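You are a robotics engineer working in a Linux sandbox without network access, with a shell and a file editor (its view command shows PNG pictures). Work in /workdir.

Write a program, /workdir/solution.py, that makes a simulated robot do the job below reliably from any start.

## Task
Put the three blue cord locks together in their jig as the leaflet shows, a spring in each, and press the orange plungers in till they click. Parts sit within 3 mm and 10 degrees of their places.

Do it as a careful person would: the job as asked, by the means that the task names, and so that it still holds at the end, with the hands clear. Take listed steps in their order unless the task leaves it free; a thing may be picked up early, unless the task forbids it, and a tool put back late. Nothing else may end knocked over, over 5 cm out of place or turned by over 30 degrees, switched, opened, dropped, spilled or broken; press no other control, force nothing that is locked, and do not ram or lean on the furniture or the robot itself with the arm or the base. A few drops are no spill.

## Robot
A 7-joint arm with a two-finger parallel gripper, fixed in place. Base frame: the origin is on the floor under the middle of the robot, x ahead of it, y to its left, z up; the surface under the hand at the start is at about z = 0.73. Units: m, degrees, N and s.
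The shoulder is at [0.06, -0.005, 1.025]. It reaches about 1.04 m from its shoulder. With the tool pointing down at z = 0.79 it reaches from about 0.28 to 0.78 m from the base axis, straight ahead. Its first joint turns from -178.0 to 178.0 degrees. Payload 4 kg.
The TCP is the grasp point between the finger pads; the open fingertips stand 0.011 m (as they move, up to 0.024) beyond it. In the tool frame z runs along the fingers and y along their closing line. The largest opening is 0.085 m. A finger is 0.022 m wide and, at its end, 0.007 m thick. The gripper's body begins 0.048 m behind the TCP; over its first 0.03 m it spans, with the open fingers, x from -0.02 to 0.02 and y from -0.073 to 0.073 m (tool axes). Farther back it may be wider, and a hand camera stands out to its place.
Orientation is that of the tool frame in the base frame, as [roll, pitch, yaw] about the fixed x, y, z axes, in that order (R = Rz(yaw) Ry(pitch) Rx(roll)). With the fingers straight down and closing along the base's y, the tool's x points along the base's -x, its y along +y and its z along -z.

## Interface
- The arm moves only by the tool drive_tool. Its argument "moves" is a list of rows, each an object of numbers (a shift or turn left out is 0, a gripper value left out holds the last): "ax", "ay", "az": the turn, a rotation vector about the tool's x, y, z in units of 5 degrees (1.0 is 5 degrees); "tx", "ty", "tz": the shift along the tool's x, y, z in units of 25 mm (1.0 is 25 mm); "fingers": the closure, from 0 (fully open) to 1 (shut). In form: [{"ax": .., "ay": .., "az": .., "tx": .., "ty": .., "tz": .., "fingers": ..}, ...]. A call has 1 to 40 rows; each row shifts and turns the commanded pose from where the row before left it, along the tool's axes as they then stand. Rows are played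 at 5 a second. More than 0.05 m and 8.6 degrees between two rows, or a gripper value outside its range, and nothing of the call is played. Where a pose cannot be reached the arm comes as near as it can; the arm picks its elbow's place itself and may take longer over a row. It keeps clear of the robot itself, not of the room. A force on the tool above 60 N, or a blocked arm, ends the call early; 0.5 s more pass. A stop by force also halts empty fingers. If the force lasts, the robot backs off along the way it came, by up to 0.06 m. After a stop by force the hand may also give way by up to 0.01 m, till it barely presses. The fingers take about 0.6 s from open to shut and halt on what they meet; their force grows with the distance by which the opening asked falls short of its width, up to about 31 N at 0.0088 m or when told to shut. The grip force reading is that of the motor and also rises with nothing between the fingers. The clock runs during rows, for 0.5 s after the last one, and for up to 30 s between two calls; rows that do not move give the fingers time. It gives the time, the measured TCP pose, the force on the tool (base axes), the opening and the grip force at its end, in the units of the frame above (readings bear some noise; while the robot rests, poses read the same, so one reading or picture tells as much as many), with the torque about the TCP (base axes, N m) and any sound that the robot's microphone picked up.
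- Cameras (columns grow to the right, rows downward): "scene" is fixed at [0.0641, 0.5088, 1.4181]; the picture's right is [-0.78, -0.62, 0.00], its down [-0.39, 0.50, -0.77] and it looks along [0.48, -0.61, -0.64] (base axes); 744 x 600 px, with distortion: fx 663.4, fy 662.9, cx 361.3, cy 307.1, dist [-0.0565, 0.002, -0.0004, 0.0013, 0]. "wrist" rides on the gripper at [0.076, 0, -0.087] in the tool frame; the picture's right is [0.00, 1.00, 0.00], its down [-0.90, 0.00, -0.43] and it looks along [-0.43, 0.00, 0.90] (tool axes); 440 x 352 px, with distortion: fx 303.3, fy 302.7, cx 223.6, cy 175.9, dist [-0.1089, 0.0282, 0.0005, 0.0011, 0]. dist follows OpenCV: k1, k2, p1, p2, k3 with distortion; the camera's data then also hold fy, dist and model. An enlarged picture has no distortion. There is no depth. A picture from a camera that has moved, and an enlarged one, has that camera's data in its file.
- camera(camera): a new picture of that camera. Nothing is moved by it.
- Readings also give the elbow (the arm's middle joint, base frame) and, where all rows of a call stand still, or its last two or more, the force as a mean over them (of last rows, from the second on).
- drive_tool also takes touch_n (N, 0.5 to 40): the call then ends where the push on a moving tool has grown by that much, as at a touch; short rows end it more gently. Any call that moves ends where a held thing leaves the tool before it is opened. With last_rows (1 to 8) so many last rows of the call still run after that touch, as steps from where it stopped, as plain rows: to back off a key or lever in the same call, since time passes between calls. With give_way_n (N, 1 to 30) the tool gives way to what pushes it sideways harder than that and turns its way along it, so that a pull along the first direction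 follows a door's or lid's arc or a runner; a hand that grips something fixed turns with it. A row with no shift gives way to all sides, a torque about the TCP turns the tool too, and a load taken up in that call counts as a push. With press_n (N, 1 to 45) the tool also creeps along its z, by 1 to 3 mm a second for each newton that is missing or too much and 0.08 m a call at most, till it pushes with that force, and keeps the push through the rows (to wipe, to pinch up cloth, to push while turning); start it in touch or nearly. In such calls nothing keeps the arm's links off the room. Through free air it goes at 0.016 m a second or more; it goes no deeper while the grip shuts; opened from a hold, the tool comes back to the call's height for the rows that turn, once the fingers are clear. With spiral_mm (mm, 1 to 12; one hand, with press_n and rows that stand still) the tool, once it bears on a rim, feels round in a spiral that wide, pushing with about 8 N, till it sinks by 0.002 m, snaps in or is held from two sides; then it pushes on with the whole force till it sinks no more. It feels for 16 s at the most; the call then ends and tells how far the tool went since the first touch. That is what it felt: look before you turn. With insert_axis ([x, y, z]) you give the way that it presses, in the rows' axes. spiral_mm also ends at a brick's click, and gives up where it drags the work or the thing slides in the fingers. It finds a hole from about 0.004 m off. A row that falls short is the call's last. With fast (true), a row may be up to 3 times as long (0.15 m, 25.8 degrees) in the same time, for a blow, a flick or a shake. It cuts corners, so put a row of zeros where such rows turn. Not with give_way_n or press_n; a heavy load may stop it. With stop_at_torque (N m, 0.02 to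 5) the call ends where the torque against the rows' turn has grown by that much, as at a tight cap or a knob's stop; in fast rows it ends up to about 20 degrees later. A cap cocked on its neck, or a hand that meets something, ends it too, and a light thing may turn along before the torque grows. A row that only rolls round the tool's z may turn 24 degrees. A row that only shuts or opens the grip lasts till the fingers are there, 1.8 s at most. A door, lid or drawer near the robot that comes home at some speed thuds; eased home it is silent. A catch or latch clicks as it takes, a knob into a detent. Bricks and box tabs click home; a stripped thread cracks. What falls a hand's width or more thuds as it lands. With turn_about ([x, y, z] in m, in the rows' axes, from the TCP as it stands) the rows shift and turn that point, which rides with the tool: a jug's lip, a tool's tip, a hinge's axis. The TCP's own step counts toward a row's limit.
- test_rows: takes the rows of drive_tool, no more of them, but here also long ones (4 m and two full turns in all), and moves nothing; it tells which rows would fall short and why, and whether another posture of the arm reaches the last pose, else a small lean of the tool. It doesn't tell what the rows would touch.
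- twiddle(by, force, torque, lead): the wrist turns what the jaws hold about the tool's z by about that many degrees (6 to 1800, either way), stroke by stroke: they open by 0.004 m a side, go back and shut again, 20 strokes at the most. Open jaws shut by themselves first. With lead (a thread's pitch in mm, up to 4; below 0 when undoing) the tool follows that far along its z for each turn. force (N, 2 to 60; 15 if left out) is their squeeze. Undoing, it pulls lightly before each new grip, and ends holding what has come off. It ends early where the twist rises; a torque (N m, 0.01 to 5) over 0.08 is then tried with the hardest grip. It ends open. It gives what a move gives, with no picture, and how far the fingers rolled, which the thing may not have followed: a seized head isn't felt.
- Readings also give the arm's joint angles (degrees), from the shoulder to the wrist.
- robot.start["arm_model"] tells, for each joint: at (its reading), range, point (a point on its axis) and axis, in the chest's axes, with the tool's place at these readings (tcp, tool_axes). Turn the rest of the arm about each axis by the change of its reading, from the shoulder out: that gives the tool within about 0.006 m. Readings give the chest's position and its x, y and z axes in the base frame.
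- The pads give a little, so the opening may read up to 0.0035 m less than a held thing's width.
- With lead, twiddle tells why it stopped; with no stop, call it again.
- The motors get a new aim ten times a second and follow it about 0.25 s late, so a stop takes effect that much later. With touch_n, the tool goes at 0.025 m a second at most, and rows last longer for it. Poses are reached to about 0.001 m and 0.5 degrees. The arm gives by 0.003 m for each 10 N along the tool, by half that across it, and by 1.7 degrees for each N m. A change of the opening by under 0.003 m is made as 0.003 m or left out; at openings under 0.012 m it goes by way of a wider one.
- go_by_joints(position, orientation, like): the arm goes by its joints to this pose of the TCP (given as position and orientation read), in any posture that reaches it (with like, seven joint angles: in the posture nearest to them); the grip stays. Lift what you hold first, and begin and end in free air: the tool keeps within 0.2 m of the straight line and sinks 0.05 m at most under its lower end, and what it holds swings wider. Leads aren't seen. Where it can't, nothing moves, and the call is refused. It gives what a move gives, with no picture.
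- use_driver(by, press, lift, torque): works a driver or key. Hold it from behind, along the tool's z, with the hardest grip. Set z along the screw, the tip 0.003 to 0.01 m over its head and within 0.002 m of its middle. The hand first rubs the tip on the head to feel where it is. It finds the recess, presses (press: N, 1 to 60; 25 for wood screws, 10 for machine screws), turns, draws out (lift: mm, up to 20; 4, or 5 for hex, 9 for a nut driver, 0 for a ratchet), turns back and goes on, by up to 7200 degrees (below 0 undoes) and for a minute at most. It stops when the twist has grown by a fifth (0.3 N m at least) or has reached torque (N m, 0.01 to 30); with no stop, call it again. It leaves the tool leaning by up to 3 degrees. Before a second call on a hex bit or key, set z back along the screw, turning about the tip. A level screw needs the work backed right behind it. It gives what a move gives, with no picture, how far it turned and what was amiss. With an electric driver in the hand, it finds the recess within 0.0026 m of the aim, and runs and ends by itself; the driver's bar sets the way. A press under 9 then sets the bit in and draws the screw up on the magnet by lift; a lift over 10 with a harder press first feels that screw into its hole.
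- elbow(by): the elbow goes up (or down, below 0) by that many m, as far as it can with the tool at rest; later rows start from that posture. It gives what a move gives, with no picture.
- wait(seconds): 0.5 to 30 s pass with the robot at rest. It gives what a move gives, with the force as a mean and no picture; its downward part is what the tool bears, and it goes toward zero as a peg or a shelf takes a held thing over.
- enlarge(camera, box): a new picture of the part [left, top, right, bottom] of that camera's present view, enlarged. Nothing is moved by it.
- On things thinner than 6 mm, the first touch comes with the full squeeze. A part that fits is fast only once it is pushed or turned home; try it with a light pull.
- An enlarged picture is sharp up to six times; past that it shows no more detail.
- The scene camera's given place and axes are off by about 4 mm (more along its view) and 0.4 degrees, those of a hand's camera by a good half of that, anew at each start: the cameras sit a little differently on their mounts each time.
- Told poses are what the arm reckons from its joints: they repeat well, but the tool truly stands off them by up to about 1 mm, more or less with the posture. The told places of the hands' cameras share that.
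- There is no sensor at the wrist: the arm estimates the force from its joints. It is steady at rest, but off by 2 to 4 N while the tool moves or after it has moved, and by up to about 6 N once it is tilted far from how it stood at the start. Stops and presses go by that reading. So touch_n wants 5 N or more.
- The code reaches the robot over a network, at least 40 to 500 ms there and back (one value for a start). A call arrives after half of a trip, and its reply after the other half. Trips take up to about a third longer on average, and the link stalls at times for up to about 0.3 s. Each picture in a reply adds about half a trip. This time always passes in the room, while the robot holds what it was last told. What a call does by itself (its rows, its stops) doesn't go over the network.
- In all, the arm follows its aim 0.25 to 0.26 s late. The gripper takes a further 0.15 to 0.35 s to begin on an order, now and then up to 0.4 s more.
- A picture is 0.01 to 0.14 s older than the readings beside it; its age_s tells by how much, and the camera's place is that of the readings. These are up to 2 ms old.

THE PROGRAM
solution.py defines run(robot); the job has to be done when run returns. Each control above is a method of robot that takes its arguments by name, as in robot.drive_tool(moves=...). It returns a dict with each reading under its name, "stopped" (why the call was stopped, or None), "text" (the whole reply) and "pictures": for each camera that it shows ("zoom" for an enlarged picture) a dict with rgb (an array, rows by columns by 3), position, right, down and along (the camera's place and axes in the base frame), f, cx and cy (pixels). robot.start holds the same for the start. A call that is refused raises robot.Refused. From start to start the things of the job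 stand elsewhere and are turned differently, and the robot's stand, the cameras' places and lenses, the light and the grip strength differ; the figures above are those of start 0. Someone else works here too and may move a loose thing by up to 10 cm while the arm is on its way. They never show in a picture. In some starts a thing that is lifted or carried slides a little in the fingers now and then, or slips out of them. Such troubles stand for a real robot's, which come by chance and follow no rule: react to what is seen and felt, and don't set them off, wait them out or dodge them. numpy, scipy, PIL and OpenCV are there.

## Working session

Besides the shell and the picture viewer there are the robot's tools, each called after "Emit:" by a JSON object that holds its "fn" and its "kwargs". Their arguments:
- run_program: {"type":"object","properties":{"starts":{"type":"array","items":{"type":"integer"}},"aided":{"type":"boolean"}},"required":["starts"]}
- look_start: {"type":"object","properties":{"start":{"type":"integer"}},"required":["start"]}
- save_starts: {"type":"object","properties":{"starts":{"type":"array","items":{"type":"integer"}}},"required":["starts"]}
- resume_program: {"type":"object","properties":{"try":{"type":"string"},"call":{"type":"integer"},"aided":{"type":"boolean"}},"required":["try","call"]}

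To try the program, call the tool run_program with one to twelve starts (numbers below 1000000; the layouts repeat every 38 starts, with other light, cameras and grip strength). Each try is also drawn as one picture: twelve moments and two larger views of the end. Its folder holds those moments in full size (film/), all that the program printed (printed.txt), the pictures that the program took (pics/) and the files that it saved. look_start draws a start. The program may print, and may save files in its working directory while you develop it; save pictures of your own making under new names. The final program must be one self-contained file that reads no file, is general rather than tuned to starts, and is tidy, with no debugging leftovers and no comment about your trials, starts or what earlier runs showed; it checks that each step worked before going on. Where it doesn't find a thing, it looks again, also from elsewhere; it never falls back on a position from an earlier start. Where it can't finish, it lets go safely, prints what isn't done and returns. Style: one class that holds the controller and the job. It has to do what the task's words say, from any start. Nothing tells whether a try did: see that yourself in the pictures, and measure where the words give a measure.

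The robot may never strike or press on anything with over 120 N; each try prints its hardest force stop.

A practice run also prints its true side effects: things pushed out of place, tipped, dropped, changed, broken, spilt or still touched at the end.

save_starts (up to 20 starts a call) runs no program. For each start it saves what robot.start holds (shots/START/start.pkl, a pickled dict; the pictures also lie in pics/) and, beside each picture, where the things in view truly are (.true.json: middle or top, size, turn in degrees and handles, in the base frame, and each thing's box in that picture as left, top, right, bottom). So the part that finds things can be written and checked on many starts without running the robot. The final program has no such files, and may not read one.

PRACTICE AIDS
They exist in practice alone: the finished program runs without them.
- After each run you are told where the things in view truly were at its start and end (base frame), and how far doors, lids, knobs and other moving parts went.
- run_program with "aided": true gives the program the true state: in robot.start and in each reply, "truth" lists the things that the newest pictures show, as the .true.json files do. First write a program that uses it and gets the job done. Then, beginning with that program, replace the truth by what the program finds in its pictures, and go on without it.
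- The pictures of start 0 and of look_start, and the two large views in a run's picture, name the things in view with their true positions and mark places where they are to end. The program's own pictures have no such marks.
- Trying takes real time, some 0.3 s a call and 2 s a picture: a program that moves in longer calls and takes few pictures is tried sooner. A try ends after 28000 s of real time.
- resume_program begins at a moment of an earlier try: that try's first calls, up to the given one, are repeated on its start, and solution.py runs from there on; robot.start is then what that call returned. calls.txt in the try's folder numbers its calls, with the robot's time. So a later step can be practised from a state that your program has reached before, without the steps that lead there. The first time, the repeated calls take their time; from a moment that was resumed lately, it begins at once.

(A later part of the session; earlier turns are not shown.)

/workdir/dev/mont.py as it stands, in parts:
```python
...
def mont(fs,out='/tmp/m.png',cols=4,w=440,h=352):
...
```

View /tmp/m.png

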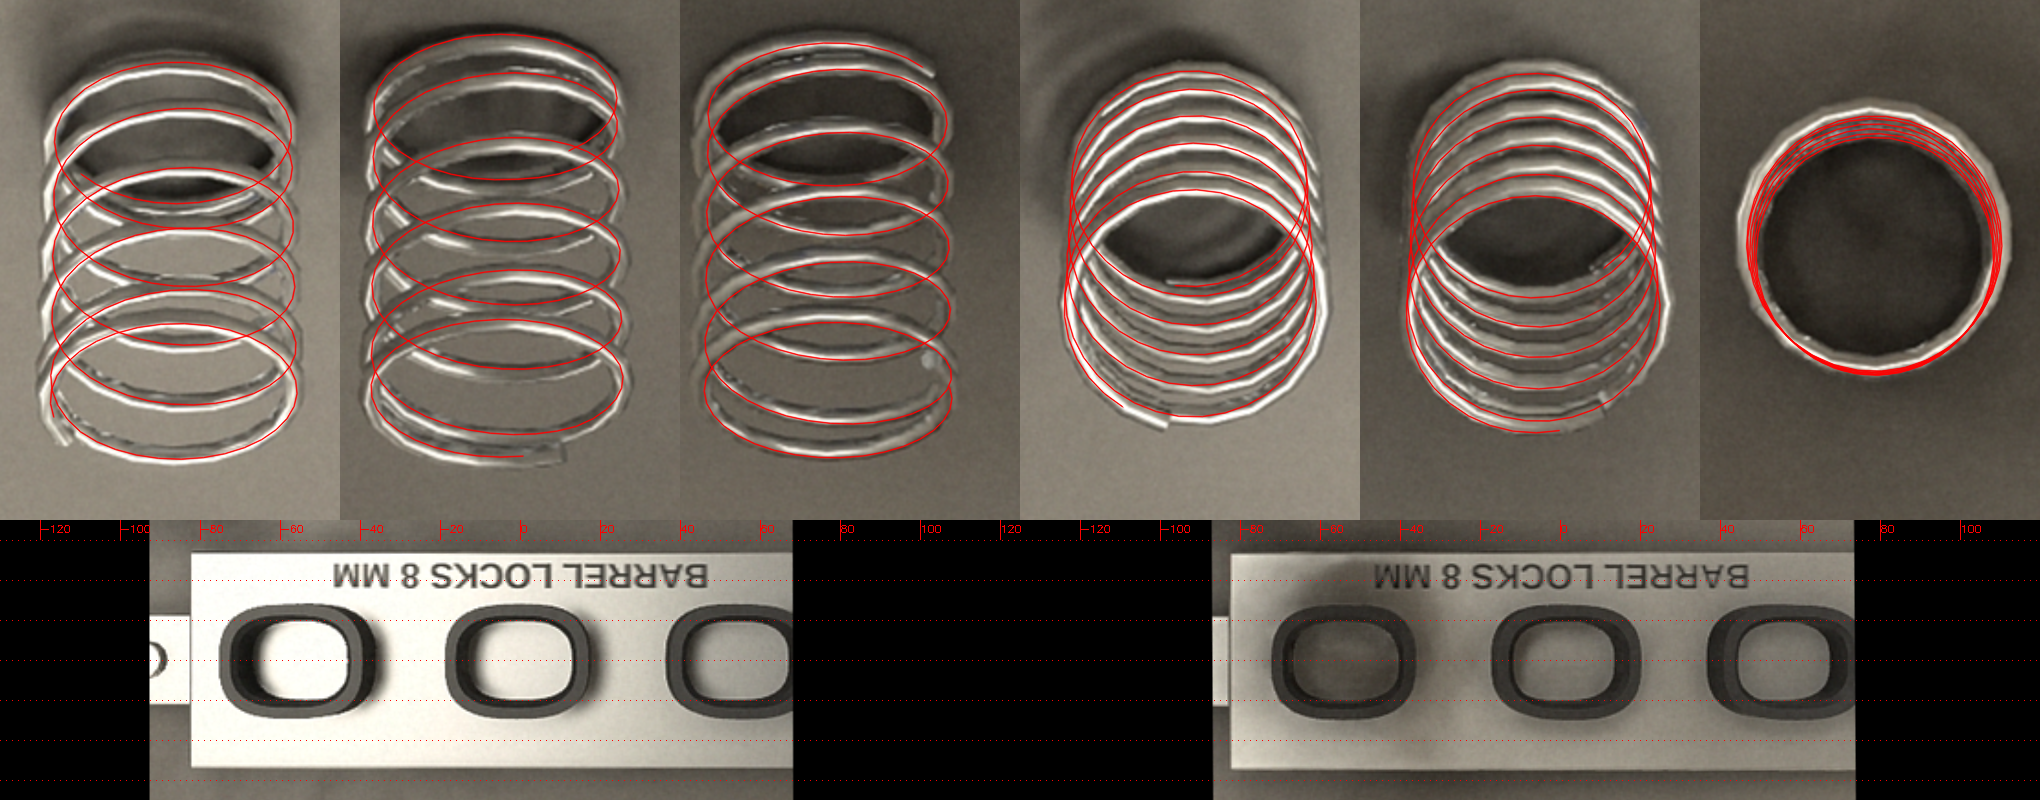

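```bash
cd /workdir; ls; cat dev/lib.py; cat solution.py
```

```text
dev
pics
runs
shots
solution.py
start0
import numpy as np, pickle, os
from scipy.spatial.transform import Rotation as Rot
np.set_printoptions(precision=4,suppress=True,linewidth=160)
def tool(yaw, tilt=0.):
    """yaw: heading of the tool x axis (camera side); tilt about tool y"""
    return (Rot.from_euler('z',yaw,degrees=True)*Rot.from_euler('x',180,degrees=True)*Rot.from_euler('y',tilt,degrees=True)).as_matrix()
class Dev:
    def __init__(s,robot):
        s.r=robot; s.take(robot.start); s.f=0.; s.log=[]
    def take(s,r):
        if 'position' in r:
            s.last=r; s.p=np.array(r['position']); s.R=Rot.from_euler('xyz',r['orientation'],degrees=True).as_matrix()
        return r
    def rows(s,p,R,step=0.045,ang=8.,p0=None,R0=None):
        p0=s.p if p0 is None else p0; R0=s.R if R0 is None else R0
        rv=Rot.from_matrix(R0.T@R).as_rotvec(degrees=True)
        n=max(1,int(np.ceil(np.linalg.norm(p-p0)/step)),int(np.ceil(np.linalg.norm(rv)/ang)))
        out=[];Rc=R0
        for i in range(n):
            t=Rc.T@(p-p0)/n/0.025; a=rv/n/5
            out.append(dict(tx=t[0],ty=t[1],tz=t[2],ax=a[0],ay=a[1],az=a[2]))
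            Rc=Rc@Rot.from_rotvec(rv/n,degrees=True).as_matrix()
        return [{k:float(v) for k,v in o.items()} for o in out]
    def go(s,p,R=None,step=0.045,quiet=False,fingers=None,**kw):
        p=np.array(p,float); R=s.R if R is None else R
        rows=s.rows(p,R,step)
        if fingers is not None: rows[0]['fingers']=fingers
        for i in range(0,len(rows),40):
            r=s.take(s.r.drive_tool(moves=rows[i:i+40],**kw))
        if not quiet: print('go',p,'err mm',(s.p-p)*1000,'deg',Rot.from_matrix(R.T@s.R).as_rotvec(degrees=True),r['stopped'],r['joint angles'],'F',r['contact_force'],'w',r['width'],r['grip_force'],'t',r['time'],s.extra(r))
        return r
    def extra(s,r):
        known=('time','position','orientation','contact_force','wrist_torque','width','grip_force','joint angles','elbow','joints allow','chest')
        return [l for l in r['text'].split('\n') if not l.startswith(known)]
    def grip(s,f,n=1):
        r=s.take(s.r.drive_tool(moves=[{'fingers':f}]*n)); print('grip',f,r['width'],r['grip_force'],r['contact_force'],r['time'],s.extra(r)); return r
    def cam(s,name):
        if name=='scene': return s.r.start['pictures']['scene']
        c=s.r.start['pictures']['wrist']; R0=Rot.from_euler('xyz',s.r.start['orientation'],degrees=True).as_matrix()
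        M=s.R@R0.T
        return dict(c,position=s.p+M@(c['position']-s.r.start['position']),right=M@c['right'],down=M@c['down'],along=M@c['along'])
    def zoom(s,name,P,size,tag=''):
        c=s.cam(name); d=np.array(P)-c['position']; z=d@c['along']; x=d@c['right']/z; y=d@c['down']/z
        k=c['dist']; r2=x*x+y*y; g=1+k[0]*r2+k[1]*r2*r2
        u=c['cx']+c['f']*x*g; v=c['cy']+c['fy']*y*g; h=c['f']*size/2/z
        H,W=c['rgb'].shape[:2]
        box=[int(max(0,u-h*1.25)),int(max(0,v-h)),int(min(W,u+h*1.25)),int(min(H,v+h))]
        r=s.r.enlarge(camera=name,box=box); pic=r['pictures']['zoom']
        s.log.append(dict(tag=tag,pic=pic,p=s.p,R=s.R,P=np.array(P),box=box,cam=name,width=s.last['width'],truth=r.get('truth')))
        return pic
    def full(s,name,tag=''):
        r=s.r.camera(camera=name); pic=r['pictures'][name]
        s.log.append(dict(tag=tag,pic=pic,p=s.p,R=s.R,cam=name,width=s.last['width'],truth=r.get('truth')))
        return pic
    def save(s,n='log.pkl'):
        pickle.dump(s.log,open(n,'wb'))
def bp(c,u,v,z):
    x=(u-c['cx'])/c['f']; y=(v-c['cy'])/c.get('fy',c['f'])
    d=np.array(c['along'])+x*np.array(c['right'])+y*np.array(c['down'])
    return np.array(c['position'])+d*(z-c['position'][2])/d[2]
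def campose(X,dist,yaw,tilt,off=0):
    """tool pose so that X is on the camera axis (off: degrees above the axis)"""
    R=tool(yaw,tilt); a=np.radians(25.6-off)
    return np.array(X)-R@(np.array([0.076,0,-0.087])+dist*np.array([-np.sin(a),0,np.cos(a)])),R
import sys; sys.path.insert(0,'/workdir/dev')
from lib import *
import json
def run(robot):
    d=Dev(robot); s=np.sign(robot.start['joint angles'][6])
    truth=robot.start['truth']; truth=truth['things'] if isinstance(truth,dict) else truth
    parts=[t for t in truth if t['name'] in('lock barrel','barrel spring','barrel plunger')]
    seen={}
    for t in parts: seen[tuple(t['centre'])]=t
    parts=list(seen.values())
    def box(b,tag):
        r=robot.enlarge(camera='wrist',box=b); d.log.append(dict(tag=tag,pic=r['pictures']['zoom'],p=d.p,R=d.R,box=b,truth=r.get('truth'),width=d.last['width']))
    az0=np.degrees(np.arctan2(d.p[1],d.p[0]))
    d.go([d.p[0],d.p[1],1.05],tool(s*(130)+az0*0.5),quiet=True)
    d.go([d.p[0],d.p[1],1.05],tool(s*(90)+az0),quiet=True)
    azs=np.array([-36,-18,0,18,36])*(1 if az0<0 else -1)
    for az in azs:
        R=tool(az+s*90,15); C=np.array([0.06+0.55*np.cos(np.radians(az)),0.55*np.sin(np.radians(az)),1.15])
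        r=d.go(C-R@[0.076,0,-0.087],R,quiet=True)
        if d.extra(r): print(az,d.extra(r))
        box([0,0,275,220],'tile'); box([165,0,440,220],'tile')
        for t in parts:
            c=t['centre']
            if abs(np.degrees(np.arctan2(c[1],c[0]-.06))-az)<=9:
                try: d.zoom('wrist',c,0.075 if 'spring' not in t['name'] else 0.06,'far '+t['name'])
                except Exception as e: print(e)
    for t in sorted(parts,key=lambda t:t['centre'][1]*np.sign(az0)):
        c=np.array(t['centre']); az=np.degrees(np.arctan2(c[1],c[0]-.06)); rr=np.hypot(c[0]-.06,c[1])
        if rr>0.69: continue
        r=d.go(c+[0,0,0.1],tool(az+s*90),quiet=True)
        if d.extra(r): print(c,d.extra(r))
        d.zoom('wrist',c,0.06 if 'spring' not in t['name'] else 0.04,'near '+t['name'])
    d.log.append(dict(tag='start',truth=truth,start={k:v for k,v in robot.start.items() if k!='pictures'}))
    d.save()
```

```bash
cd /workdir; cat dev/geom.py; echo ------; cat dev/g4.py; echo -----; cat dev/mont.py; ls dev runs
```

```text
import sys; sys.path.insert(0,'/workdir/dev')
from lib import *
import cv2
from scipy.optimize import least_squares
from mont import mont
L=pickle.load(open('runs/007_start0/log.pkl','rb'))
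TH=np.arange(96)/96*2*np.pi
def ring(a,b,n,z,th=TH):
    c,s=np.cos(th),np.sin(th); r=(np.abs(c/a)**n+np.abs(s/b)**n)**(-1/n)
    return np.c_[r*c,r*s,np.full(len(th),z)]/1000
def proj(pic,X,m):
    C=np.array([pic['right'],pic['down'],pic['along']])
    Y=(X-pic['position'])@C.T
    Y=(Y-m[:3]/1000)@Rot.from_rotvec(m[3:6],degrees=True).as_matrix()
    return Y[:,:2]/Y[:,2:]*pic['f']+[pic['cx'],pic['cy']]
def place(X,q): return X@Rot.from_euler('z',q[3],degrees=True).as_matrix().T+np.array(q[:3])/1000
def hullpts(uv,step=4):
    idx=cv2.convexHull(uv.astype(np.float32),returnPoints=False).ravel()
    I=[];J=[];T=[];N=[]
    cen=uv[idx].mean(0)
    for i,j in zip(idx,np.roll(idx,-1)):
        e=uv[j]-uv[i]; l=np.linalg.norm(e); 
        if l<1e-3: continue
        n=np.array([e[1],-e[0]])/l; n*=np.sign(n@(uv[i]-cen))
        k=max(1,int(l/step))
        for t in (np.arange(k)+.5)/k: I.append(i);J.append(j);T.append(t);N.append(n)
    return np.array(I),np.array(J),np.array(T)[:,None],np.array(N)
def inside(uv,pts,m=0):
    h=cv2.convexHull(uv.astype(np.float32))
    return np.array([cv2.pointPolygonTest(h,(float(x),float(y)),True)>m for x,y in pts])
def search(F,p,n,Lr,pol=1):
    s=np.arange(-Lr-1,Lr+1.01,.5)
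    P=p[:,None]+s[None,:,None]*n[:,None]
    v=cv2.remap(F,P[...,0].astype(np.float32),P[...,1].astype(np.float32),cv2.INTER_CUBIC,borderValue=np.nan)
    g=(v[:,:-2]-v[:,2:])*pol if pol else np.abs(v[:,:-2]-v[:,2:]); s=s[1:-1]
    ok=np.isfinite(g).all(1); g=np.nan_to_num(g)
    k=g[:,1:-1].argmax(1)+1; r=np.arange(len(p))
    a,b,c=g[r,k-1],g[r,k],g[r,k+1]
    d=np.clip(.5*(a-c)/np.minimum(a-2*b+c,-1e-6),-1,1)
    return p+(s[k]+.5*d)[:,None]*n, b*ok
def feat(pic,kind):
    I=pic['rgb'].astype(np.float32)
    F={'B':I[...,2]-(I[...,0]+I[...,1])/2,'P':I[...,0]-I[...,2],'J':-I.mean(2),'L':I.mean(2)}[kind]
    return cv2.GaussianBlur(F,(0,0),1.0)
for i,l in enumerate(L): l['st']=i//4 if i<44 else i
def off(P,l): return np.array([P.get('o%d_%d'%(l['st'],k),0) for k in range(3)])/1000
def run(par,free,model,views,iters=(30,20,12,6,4,3,3),show=None,prior={}):
    # model(par,l,pic)-> list of (fn(par)->3D points, feature, mode, occluder fns)
    for Lr in iters:
        obs=[]
        for l in views:
            pic=l['pic']; m=np.array([par['m%d'%i] for i in range(6)])
            for fn,kind,pol,drop,keep in model(l):
                X=fn(par)+off(par,l); uv=proj(pic,X,m); I,J,T,N=hullpts(uv)
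                p=uv[I]*(1-T)+uv[J]*T; ok=np.ones(len(p),bool)
                for o in drop: ok&=~inside(proj(pic,o(par)+off(par,l),m),p,-3)
                for o in keep: ok&=inside(proj(pic,o(par)+off(par,l),m),p,3)
                q,g=search(feat(pic,kind),p,N,Lr,pol); ok&=g>2
                if ok.sum()>3: obs.append((l,fn,I[ok],J[ok],T[ok],N[ok],q[ok]))
        def res(x,split=False):
            P=dict(par,**dict(zip(free,x))); m=np.array([P['m%d'%i] for i in range(6)]); out=[]; cache={}
            for l,fn,I,J,T,N,q in obs:
                X=fn(P)+off(P,l); uv=proj(l['pic'],X[I]*(1-T)+X[J]*T,m)
                out.append(((uv-q)*N).sum(1))
            if split: return out
            return np.concatenate(out+[np.array([(P[k]-v[0])/v[1] for k,v in prior.items()])])
        fs=max(.5,Lr/6); npri=len(prior)
        def rres(x):
            r=res(x); n=len(r)-npri; r[:n]=np.sign(r[:n])*fs*np.sqrt(np.log1p((r[:n]/fs)**2))/2; return r
        r=least_squares(rres,[par[k] for k in free],x_scale='jac',max_nfev=8)
        par.update(zip(free,r.x))
    print('med res',np.median(np.abs(res(r.x))),{k:round(float(par[k]),2) for k in free})
    if show:
        ims={}
        m=np.array([par['m%d'%i] for i in range(6)])
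        for l,fn,I,J,T,N,q in obs:
            im=ims.setdefault(id(l),l['pic']['rgb'].copy()); X=fn(par)+off(par,l)
            for u,v in proj(l['pic'],X[I]*(1-T)+X[J]*T,m): im[min(350,max(0,int(round(v)))),min(439,max(0,int(round(u))))]=(0,255,0)
        mont(list(ims.values())[:show],cols=4)
    return par
if __name__=='__main__':
    par=dict({'m%d'%i:0. for i in range(6)},x=607.5,y=-21,z=738,yaw=90,sp=52,h=12,ao=18,bo=14.5,no=3,ai=13.7,bi=10.2,ni=3,hc=2,ac=15.5,bc=12)
    V=[l for l in L if l['tag'] in('J-1','J0','J1')]
    def model(l):
        k=int(l['tag'][1:])
        def pl(X,P): return place(X+[k*P['sp']/1000,0,0],[P['x'],P['y'],P['z'],P['yaw']])
        outer=lambda P: pl(np.r_[ring(P['ao'],P['bo'],P['no'],0),ring(P['ao'],P['bo'],P['no'],P['h'])],P)
        fl=lambda P: pl(ring(P['ai'],P['bi'],P['ni'],0),P)
        tp=lambda P: pl(ring(P['ai'],P['bi'],P['ni'],P['h']-P['hc']),P)
        ch=lambda P: pl(ring(P['ac'],P['bc'],P['ni'],P['h']),P)
        out=[(outer,'J',1,[],[]),(fl,'J',-1,[],[tp]),(tp,'J',-1,[],[fl])]
        if FINE: out.append((ch,'J',1,[],[]))
        return out
    FINE=False
    M=['m%d'%i for i in range(6)]
    run(par,M+['x','y','z','yaw'],model,V,iters=(20,15),prior={**{"m%d"%i:(0,.3) for i in range(3)},**{"m%d"%i:(0,.03) for i in range(3,6)}})
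    run(par,M+['x','y','z','yaw','sp','h','ao','bo','no','ai','bi','ni','hc'],model,V,iters=(15,8,4))
    FINE=True
    run(par,M+['x','y','z','yaw','sp','h','ao','bo','no','ai','bi','ni','hc','ac','bc'],model,V,iters=(6,4,3),show=12)
    pickle.dump(par,open('dev/par.pkl','wb'))
------
from geom import *
from scipy.optimize import minimize
par=pickle.load(open('dev/par.pkl','rb')); m=np.array([par['m%d'%i] for i in range(6)])
V=[L[i] for i in (44,49,52,47,48,45)]
def grain(g,s,eps=None):
    g=cv2.GaussianBlur(g,(0,0),.12*s); gx=cv2.Sobel(g,cv2.CV_32F,1,0); gy=cv2.Sobel(g,cv2.CV_32F,0,1)
    J=cv2.GaussianBlur(np.dstack([gx*gx-gy*gy,2*gx*gy,gx*gx+gy*gy]),(0,0),.25*s)
    e=np.percentile(J[...,2],93)*.3+1e-6
    return J[...,:2]/(J[...,2:]+e)
for l in V: l['s']=l['pic']['f']/np.linalg.norm(l['pic']['position']-l['P'])/1000; l['G']=grain(l['pic']['rgb'].mean(2).astype(np.float32),l['s'])
def helix(N,e,p0,r,z0,z1,ph,hand):
    u=np.linspace(0,N,200); z=np.interp(u,[0,e,N-e,N],[z0,z0+p0*e,z1-p0*e,z1]); a=hand*u*2*np.pi+ph
    return np.c_[r*np.cos(a),r*np.sin(a),z]
def sc(x,hand,V,draw=False):
    t=0; ims=[]
    for l in V:
        uv=proj(l['pic'],(helix(*x[:7],hand)+[x[7],x[8],730])/1000,m)
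        im=np.zeros((351,440),np.uint8); cv2.polylines(im,[(uv*16).astype(np.int32)],False,255,max(1,int(.7*l['s'])),cv2.LINE_AA,4)
        sl=np.s_[50:310,140:310]
        G=grain(im[sl].astype(np.float32),l['s']); A=l['G'][sl]; t+=(G*A).sum()/np.sqrt((G*G).sum()*(A*A).sum())
        if draw:
            o=cv2.resize(l['pic']['rgb'],None,fx=2,fy=2); cv2.polylines(o,[((uv*2+.5)*16).astype(np.int32)],False,(255,0,0),1,cv2.LINE_AA,4); ims.append(o[100:620,280:620])
    if draw: mont(ims,cols=6,w=340,h=520)
    return t/len(V)
res=[]
for hand in (1,-1):
  for N in (5.5,6,6.5):
    for ph in np.arange(12)*np.pi/6:
        x=[N,1,1.2,5.55,.45,15.55,ph,413.8,177]; res.append((sc(x,hand,V[:3]),hand,x))
res.sort(key=lambda r:-r[0]); best=[]
for s,hand,x in res[:3]:
    st=np.array([.2,.2,.4,.2,.3,.3,.4,.3,.3])
    r=minimize(lambda d:-sc(x+d*st,hand,V),np.zeros(9),method='Nelder-Mead',options=dict(initial_simplex=np.r_[np.zeros((1,9)),np.eye(9)],maxfev=400)); best.append((r.fun,hand,x+r.x*st)); print(best[-1])
f,hand,x=min(best,key=lambda b:b[0]); sc(x,hand,V,True)
# plate outline
for i in (4,28):
    pic=L[i]['pic']; xs,ys=np.meshgrid(np.arange(-130,130,.25),np.arange(-35,35,.25))
    uv=proj(pic,np.c_[607.6+ys.ravel(),-21+xs.ravel(),np.full(xs.size,738.)]/1000,m).astype(np.float32)
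    im=cv2.remap(pic['rgb'],uv[:,0].reshape(xs.shape),uv[:,1].reshape(xs.shape),1)
    for k in range(-120,121,20): cv2.putText(im,str(k),((k+130)*4,12),0,.35,(255,0,0)); im[:20,(k+130)*4]=(255,0,0)
    for k in range(-30,31,10): im[(k+35)*4,::6]=(255,0,0)
    if i==4: a=im
from PIL import Image
top=np.array(Image.open('/tmp/m.png')); b=np.hstack([a,im])[:,:top.shape[1]]
Image.fromarray(np.vstack([top,b])).save('/tmp/m.png')
-----
import sys,glob
from PIL import Image, ImageDraw
def mont(fs,out='/tmp/m.png',cols=4,w=440,h=352):
    rows=(len(fs)+cols-1)//cols
    W=Image.new('RGB',(w*cols,h*rows))
    for i,f in enumerate(fs):
        m=Image.open(f).convert('RGB') if isinstance(f,str) else Image.fromarray(f)
        if m.size!=(w,h): 
            s=min(w/m.size[0],h/m.size[1]); m=m.resize((int(m.size[0]*s),int(m.size[1]*s)),Image.LANCZOS)
        if isinstance(f,str): ImageDraw.Draw(m).text((3,3),f.split('/')[-1][:-4],fill=(255,255,0))
        W.paste(m,((i%cols)*w,(i//cols)*h))
    W.save(out)
if __name__=='__main__':
    d=sys.argv[1]; fs=sorted(glob.glob(d+'/pics/*.png'))
    a=int(sys.argv[2]) if len(sys.argv)>2 else 2; b=int(sys.argv[3]) if len(sys.argv)>3 else 100
    print(len(fs)); mont(fs[a:b],cols=int(sys.argv[4]) if len(sys.argv)>4 else 4)
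dev:
__pycache__
g2.py
g3.py
g4.py
geom.py
grid.py
lib.py
mont.py
par.pkl
parB.pkl
parP.pkl

runs:
002_start5
004_start1
005_start1
006_start1
007_start0
008_start7
009_start10
009_start11
009_start29
009_start32
009_start33
009_start6
```

View /workdir/start0/pics/000_scene.png

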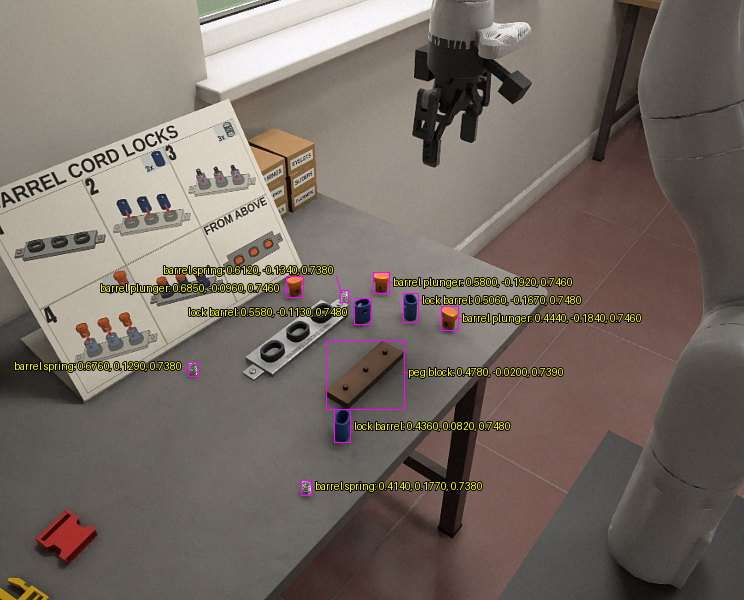

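```bash
cd /workdir; cat > dev/t1.py <<'E'
import sys; sys.path.insert(0,'dev')
import pickle,numpy as np
from mont import mont
L=pickle.load(open('runs/009_start29/log.pkl','rb'))
print([l['tag'] for l in L])
print(L[-1]['truth'])
print(L[-1]['start'].keys())
print({k:v for k,v in L[0]['pic'].items() if k!='rgb'})
mont([l['pic']['rgb'] for l in L if l['tag']=='tile'],cols=4)
s=pickle.load(open('shots/0/start.pkl','rb')); print(s.keys()); print({k:v for k,v in s['pictures']['wrist'].items() if k!='rgb'}); print(s['text']); print(s['arm_model'])
E
python3 dev/t1.py
```

```text
['tile', 'tile', 'far lock barrel', 'tile', 'tile', 'tile', 'tile', 'far lock barrel', 'far barrel spring', 'far barrel spring', 'far lock barrel', 'tile', 'tile', 'far barrel spring', 'far barrel plunger', 'far barrel plunger', 'far barrel plunger', 'tile', 'tile', 'near barrel spring', 'near barrel plunger', 'near barrel plunger', 'near barrel plunger', 'near barrel spring', 'near lock barrel', 'near barrel spring', 'near lock barrel', 'near lock barrel', 'start']
[{'name': 'lock barrel', 'centre': [0.699, 0.091, 0.748], 'size': [0.026, 0.019, 0.036], 'yaw': -46.0, 'tilt': 0, 'foot_top_z': [0.73, 0.766]}, {'name': 'barrel spring', 'centre': [0.605, 0.005, 0.746], 'size': [0.012, 0.012, 0.016], 'yaw': 106.0, 'tilt': 0, 'foot_top_z': [0.738, 0.754]}, {'name': 'lock barrel', 'centre': [0.575, 0.325, 0.748], 'size': [0.026, 0.019, 0.036], 'yaw': -119.0, 'tilt': 0, 'foot_top_z': [0.73, 0.766]}, {'name': 'barrel spring', 'centre': [0.556, -0.041, 0.738], 'size': [0.012, 0.012, 0.016], 'yaw': -62.0, 'tilt': 0, 'foot_top_z': [0.73, 0.746]}, {'name': 'lock barrel', 'centre': [0.668, -0.006, 0.748], 'size': [0.026, 0.019, 0.036], 'yaw': -69.0, 'tilt': 0, 'foot_top_z': [0.73, 0.766]}, {'name': 'barrel spring',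 'centre': [0.509, -0.209, 0.738], 'size': [0.012, 0.012, 0.016], 'yaw': -18.0, 'tilt': 0, 'foot_top_z': [0.73, 0.746]}, {'name': 'barrel plunger', 'centre': [0.598, -0.147, 0.746], 'size': [0.026, 0.019, 0.032], 'yaw': -93.0, 'tilt': 0, 'foot_top_z': [0.73, 0.762]}, {'name': 'barrel plunger', 'centre': [0.46, -0.086, 0.746], 'size': [0.026, 0.019, 0.032], 'yaw': -88.0, 'tilt': 0, 'foot_top_z': [0.73, 0.762]}, {'name': 'barrel plunger', 'centre': [0.664, -0.132, 0.746], 'size': [0.026, 0.019, 0.032], 'yaw': -121.0, 'tilt': 0, 'foot_top_z': [0.73, 0.762]}, {'name': 'peg block', 'centre': [0.478, 0.03, 0.739], 'size': [0.13, 0.04, 0.019], 'yaw': -90.0, 'tilt': 0, 'foot_top_z': [0.73, 0.749]}, {'name': 'barrel lock leaflet', 'centre': [0.843, 0.114, 0.863], 'size': [0.42, 0.193, 0.265], 'yaw': -86.0, 'tilt': 0, 'foot_top_z': [0.73, 0.995]}]
dict_keys(['stopped', 'text', 'time', 'position', 'orientation', 'contact_force', 'wrist_torque', 'width', 'grip_force', 'joint angles', 'elbow', 'chest position', 'chest axes', 'truth', 'arm_model'])
{'position': array([0.5045, 0.3239, 1.1489]), 'right': array([ 0.8056,  0.5924, -0.0014]), 'down': array([ 0.5826, -0.7919,  0.1825]), 'along': array([ 0.1069, -0.1479, -0.9833]), 'f': 443.4, 'cx': 359.3, 'cy': 282.2, 'age_s': 0.101}
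dict_keys(['stopped', 'text', 'time', 'position', 'orientation', 'contact_force', 'wrist_torque', 'width', 'grip_force', 'joint angles', 'elbow', 'chest position', 'chest axes', 'pictures', 'arm_model'])
{'position': array([ 0.4065, -0.2075,  1.1033]), 'right': array([-5.e-04,  1.e+00,  1.e-04]), 'down': array([9.008e-01, 5.000e-04, 4.342e-01]), 'along': array([ 4.342e-01,  3.000e-04, -9.008e-01]), 'f': 303.3, 'cx': 223.6, 'cy': 175.9, 'fy': 302.7, 'dist': array([-0.1089,  0.0282,  0.0005,  0.0011,  0.    ]), 'model': 'radial', 'age_s': 0.117}
time: 0.0
position: [0.483, -0.2071, 1.0165]
orientation: [179.9, 0.3, 179.9]
contact_force: [0.0, 0.0, 0.0]
wrist_torque: [0.0, 0.0, 0.0]
width: 0.0853
grip_force: 0.0
joint angles: [-1.0, 26.1, 39.4, 83.3, -16.9, 76.4, -138.6]
elbow: [0.2491, -0.0098, 1.4011]
chest position: [0.0001, 0.0001, 1.0248]
chest axes: [[1.0, 0.0, 0.0], [0.0, 1.0, 0.0], [0.0, 0.0, 1.0]]
{'at': [-1.03, 26.12, 39.45, 83.31, -16.93, 76.38, -138.56], 'range': [[-175.0, 175.0], [-126.0, 126.0], [-175.0, 175.0], [2.0, 145.0], [-175.0, 175.0], [-117.0, 117.0], [-175.0, 175.0]], 'point': [[0.06, 0.0, -0.1284], [0.0599, -0.0054, 0.0], [0.1524, -0.0134, 0.1889], [0.2487, -0.0102, 0.376], [0.4043, -0.1396, 0.3257], [0.4815, -0.2078, 0.301], [0.4824, -0.2074, 0.1335]], 'axis': [[0.0, 0.0, 1.0], [0.018, 0.9998, 0.0], [-0.4401, 0.0079, -0.8979], [0.5843, 0.7618, -0.2797], [-0.7285, 0.6442, 0.233], [0.6631, 0.7485, 0.0037], [-0.0044, -0.0011, 1.0]], 'slides': [False, False, False, False, False, False, False], 'tcp': [0.483, -0.2073, -0.0085], 'tool_axes': [[-1.0, 0.0018, -0.0044], [0.0018, 1.0, 0.0011], [0.0044, 0.0011, -1.0]]}
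```

View /tmp/m.png

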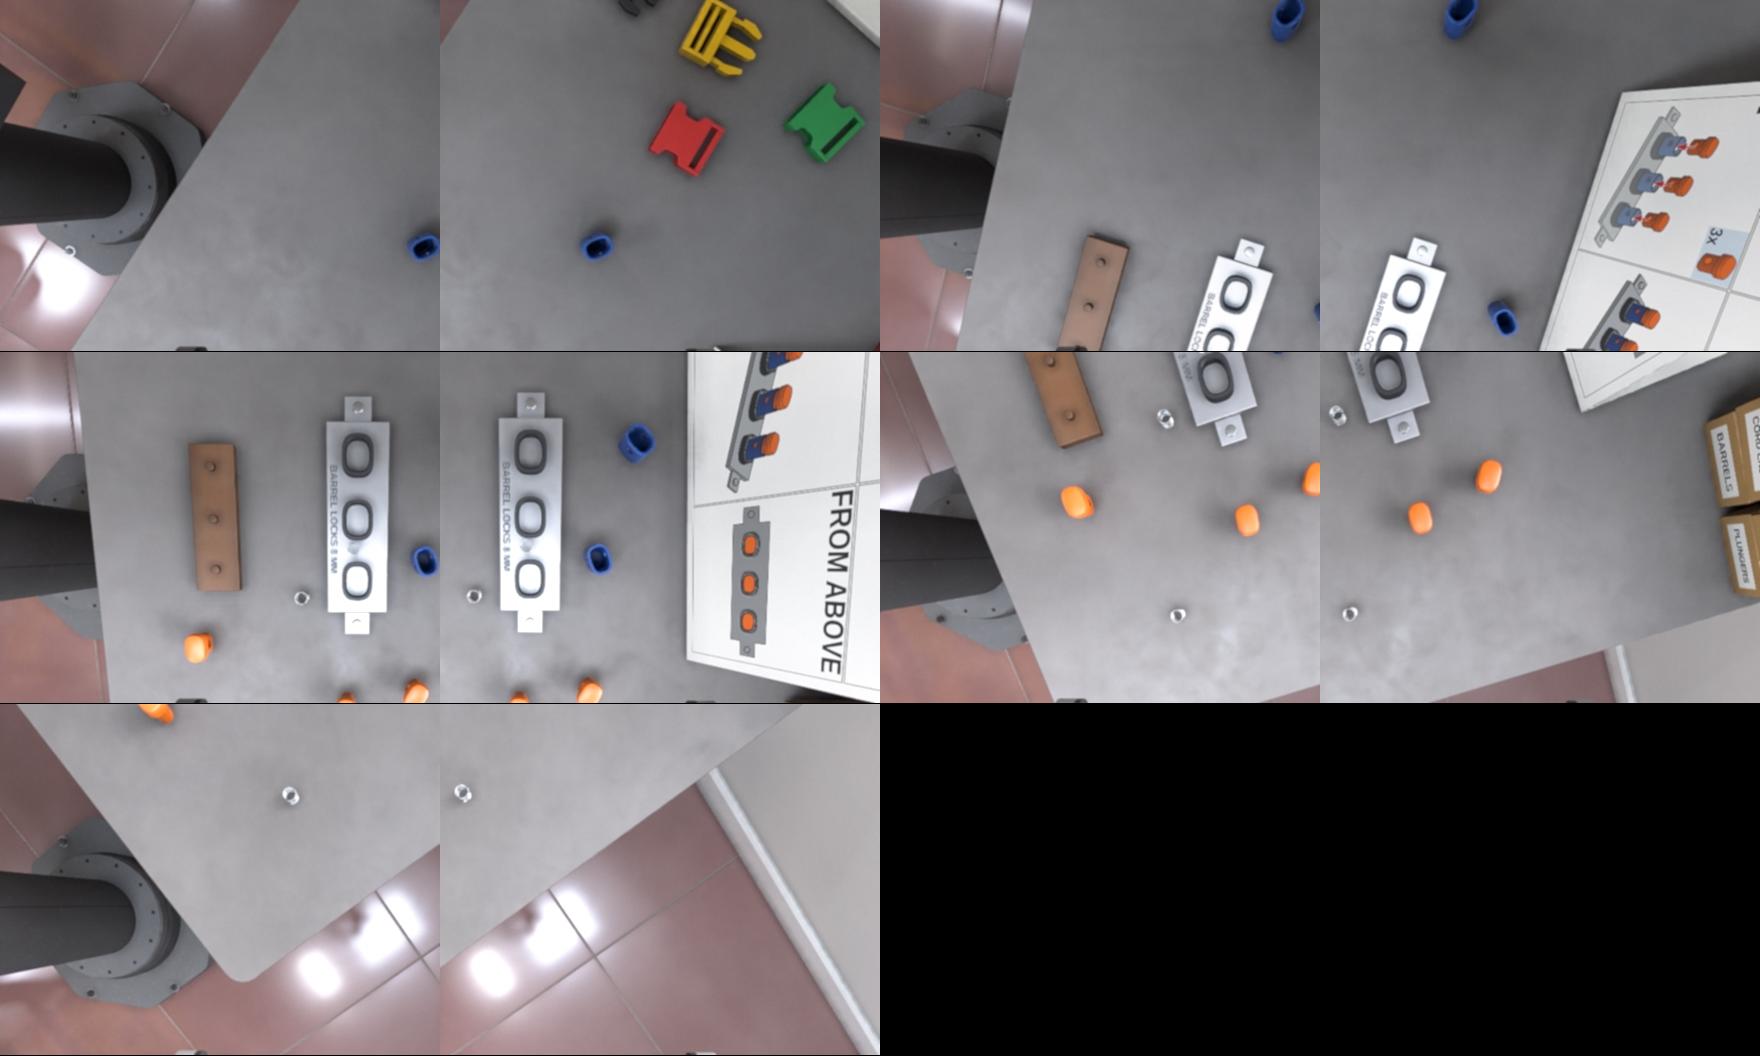

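```bash
cd /workdir; cat > dev/truth.py <<'E'
import json,glob,numpy as np
def truth(n):
    T={}
    for f in glob.glob('/workdir/shots/%d/pics/*.true.json'%(n%38)):
        j=json.load(open(f)); j=j['things'] if isinstance(j,dict) else j
        for t in j: T[(t['name'],tuple(t.get('centre',t.get('top',()))))]=t
    return list(T.values())
if __name__=='__main__':
    for n in range(38):
        T=truth(n); lf=[t for t in T if 'leaflet' in t['name']]
        P=[t for t in T if t['name'] in('lock barrel','barrel spring','barrel plunger')]
        if not lf: print(n,'no leaflet',len(P)); continue
        a=np.radians(lf[0]['yaw']+90); nx=np.array([np.cos(a),np.sin(a)]); ny=np.array([-nx[1],nx[0]])
        d=np.array([[ (np.array(t['centre'][:2])-lf[0]['centre'][:2])@v*1000 for v in (nx,ny)] for t in P]); d[:,0]+=96
        k=np.argsort(-d[:,0])[:2]
        print(n,len(P),lf[0]['centre'][:2],lf[0]['yaw'],d[k].round().tolist(), 'rmax %.2f'%max(np.hypot(t['centre'][0]-.06,t['centre'][1]) for t in P))
E
python3 dev/truth.py; sed -n 1,60p runs/008_start7/printed.txt | cut -c1-260 | tail -22
```

```text
0 no leaflet 9
1 9 [0.881, 0.095] -95.0 [[-50.0, -58.0], [-60.0, -172.0]] rmax 0.67
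2 no leaflet 9
3 no leaflet 9
4 no leaflet 9
5 no leaflet 9
6 no leaflet 9
7 no leaflet 9
8 no leaflet 9
9 no leaflet 9
10 no leaflet 9
11 no leaflet 9
12 no leaflet 9
13 no leaflet 9
14 no leaflet 9
15 no leaflet 9
16 no leaflet 9
17 no leaflet 9
18 no leaflet 9
19 no leaflet 9
20 no leaflet 9
21 no leaflet 9
22 no leaflet 9
23 9 [0.834, -0.003] -91.0 [[-103.0, -1.0], [-130.0, -166.0]] rmax 0.58
24 no leaflet 9
25 no leaflet 9
26 no leaflet 9
27 no leaflet 9
28 no leaflet 9
29 9 [0.843, 0.114] -86.0 [[-49.0, -13.0], [-87.0, -108.0]] rmax 0.65
30 no leaflet 9
31 9 [0.946, 0.141] -92.0 [[-78.0, -194.0], [-84.0, 108.0]] rmax 0.75
32 no leaflet 9
33 no leaflet 9
34 no leaflet 9
35 no leaflet 9
36 no leaflet 9
37 no leaflet 9
P [0.6582, -0.0197, 0.8216] [0.0, 0.7, 0.3] 0.0187 None []
P [0.6584, -0.0198, 0.8208] [-0.1, 1.1, 0.7] 0.0187 None []
P [0.6584, -0.0196, 0.8186] [-1.5, 1.6, 0.7] 0.0187 None []
P [0.6584, -0.0197, 0.8175] [-1.9, 2.6, 1.4] 0.0187 None []
P [0.6583, -0.0197, 0.8155] [-2.3, 1.9, 1.1] 0.0187 None []
P [0.6584, -0.0198, 0.8144] [-2.0, 1.6, 0.6] 0.0187 None []
P [0.6582, -0.0198, 0.8135] [-2.1, 0.8, 0.7] 0.0187 None []
P [0.6584, -0.0197, 0.8114] [-1.1, 1.4, 0.8] 0.0187 None []
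P [0.6582, -0.0197, 0.8105] [-1.0, 1.1, 1.5] 0.0187 None []
P [0.6586, -0.0196, 0.8081] [-0.1, 0.7, 2.1] 0.0187 None []
P [0.6586, -0.0196, 0.8072] [-0.2, 0.9, 2.4] 0.0187 None []
P [0.6585, -0.0204, 0.8054] [-0.6, 1.2, 2.9] 0.0187 None []
P [0.6586, -0.0202, 0.8053] [-0.7, 1.3, 4.7] 0.0187 None []
P [0.6587, -0.0202, 0.8051] [-1.5, 1.2, 7.9] 0.0187 None []
P [0.6588, -0.0203, 0.8051] [-1.9, 1.8, 9.7] 0.0187 None []
P [0.6588, -0.0203, 0.8049] [-2.9, 1.6, 12.7] 0.0187 None []
P [0.6587, -0.0202, 0.8049] [-3.0, 1.8, 13.8] 0.0187 None []
P [0.6591, -0.0204, 0.8047] [-3.4, 1.5, 14.4] 0.0187 None []
P [0.6594, -0.0204, 0.8045] [-3.9, 1.4, 17.2] 0.0187 None []
P [0.6593, -0.0202, 0.8036] [-4.5, 1.4, 17.8] 0.0187 None ['heard: snap']
P [0.6595, -0.0201, 0.8035] [-4.8, 1.3, 20.6] 0.0192 None []
grip 0.6470588235294118 0.03 0.0 [-1.2, 2.4, -0.4] 94.9 ['mean force: [-1.14, 2.44, -0.08]']
```

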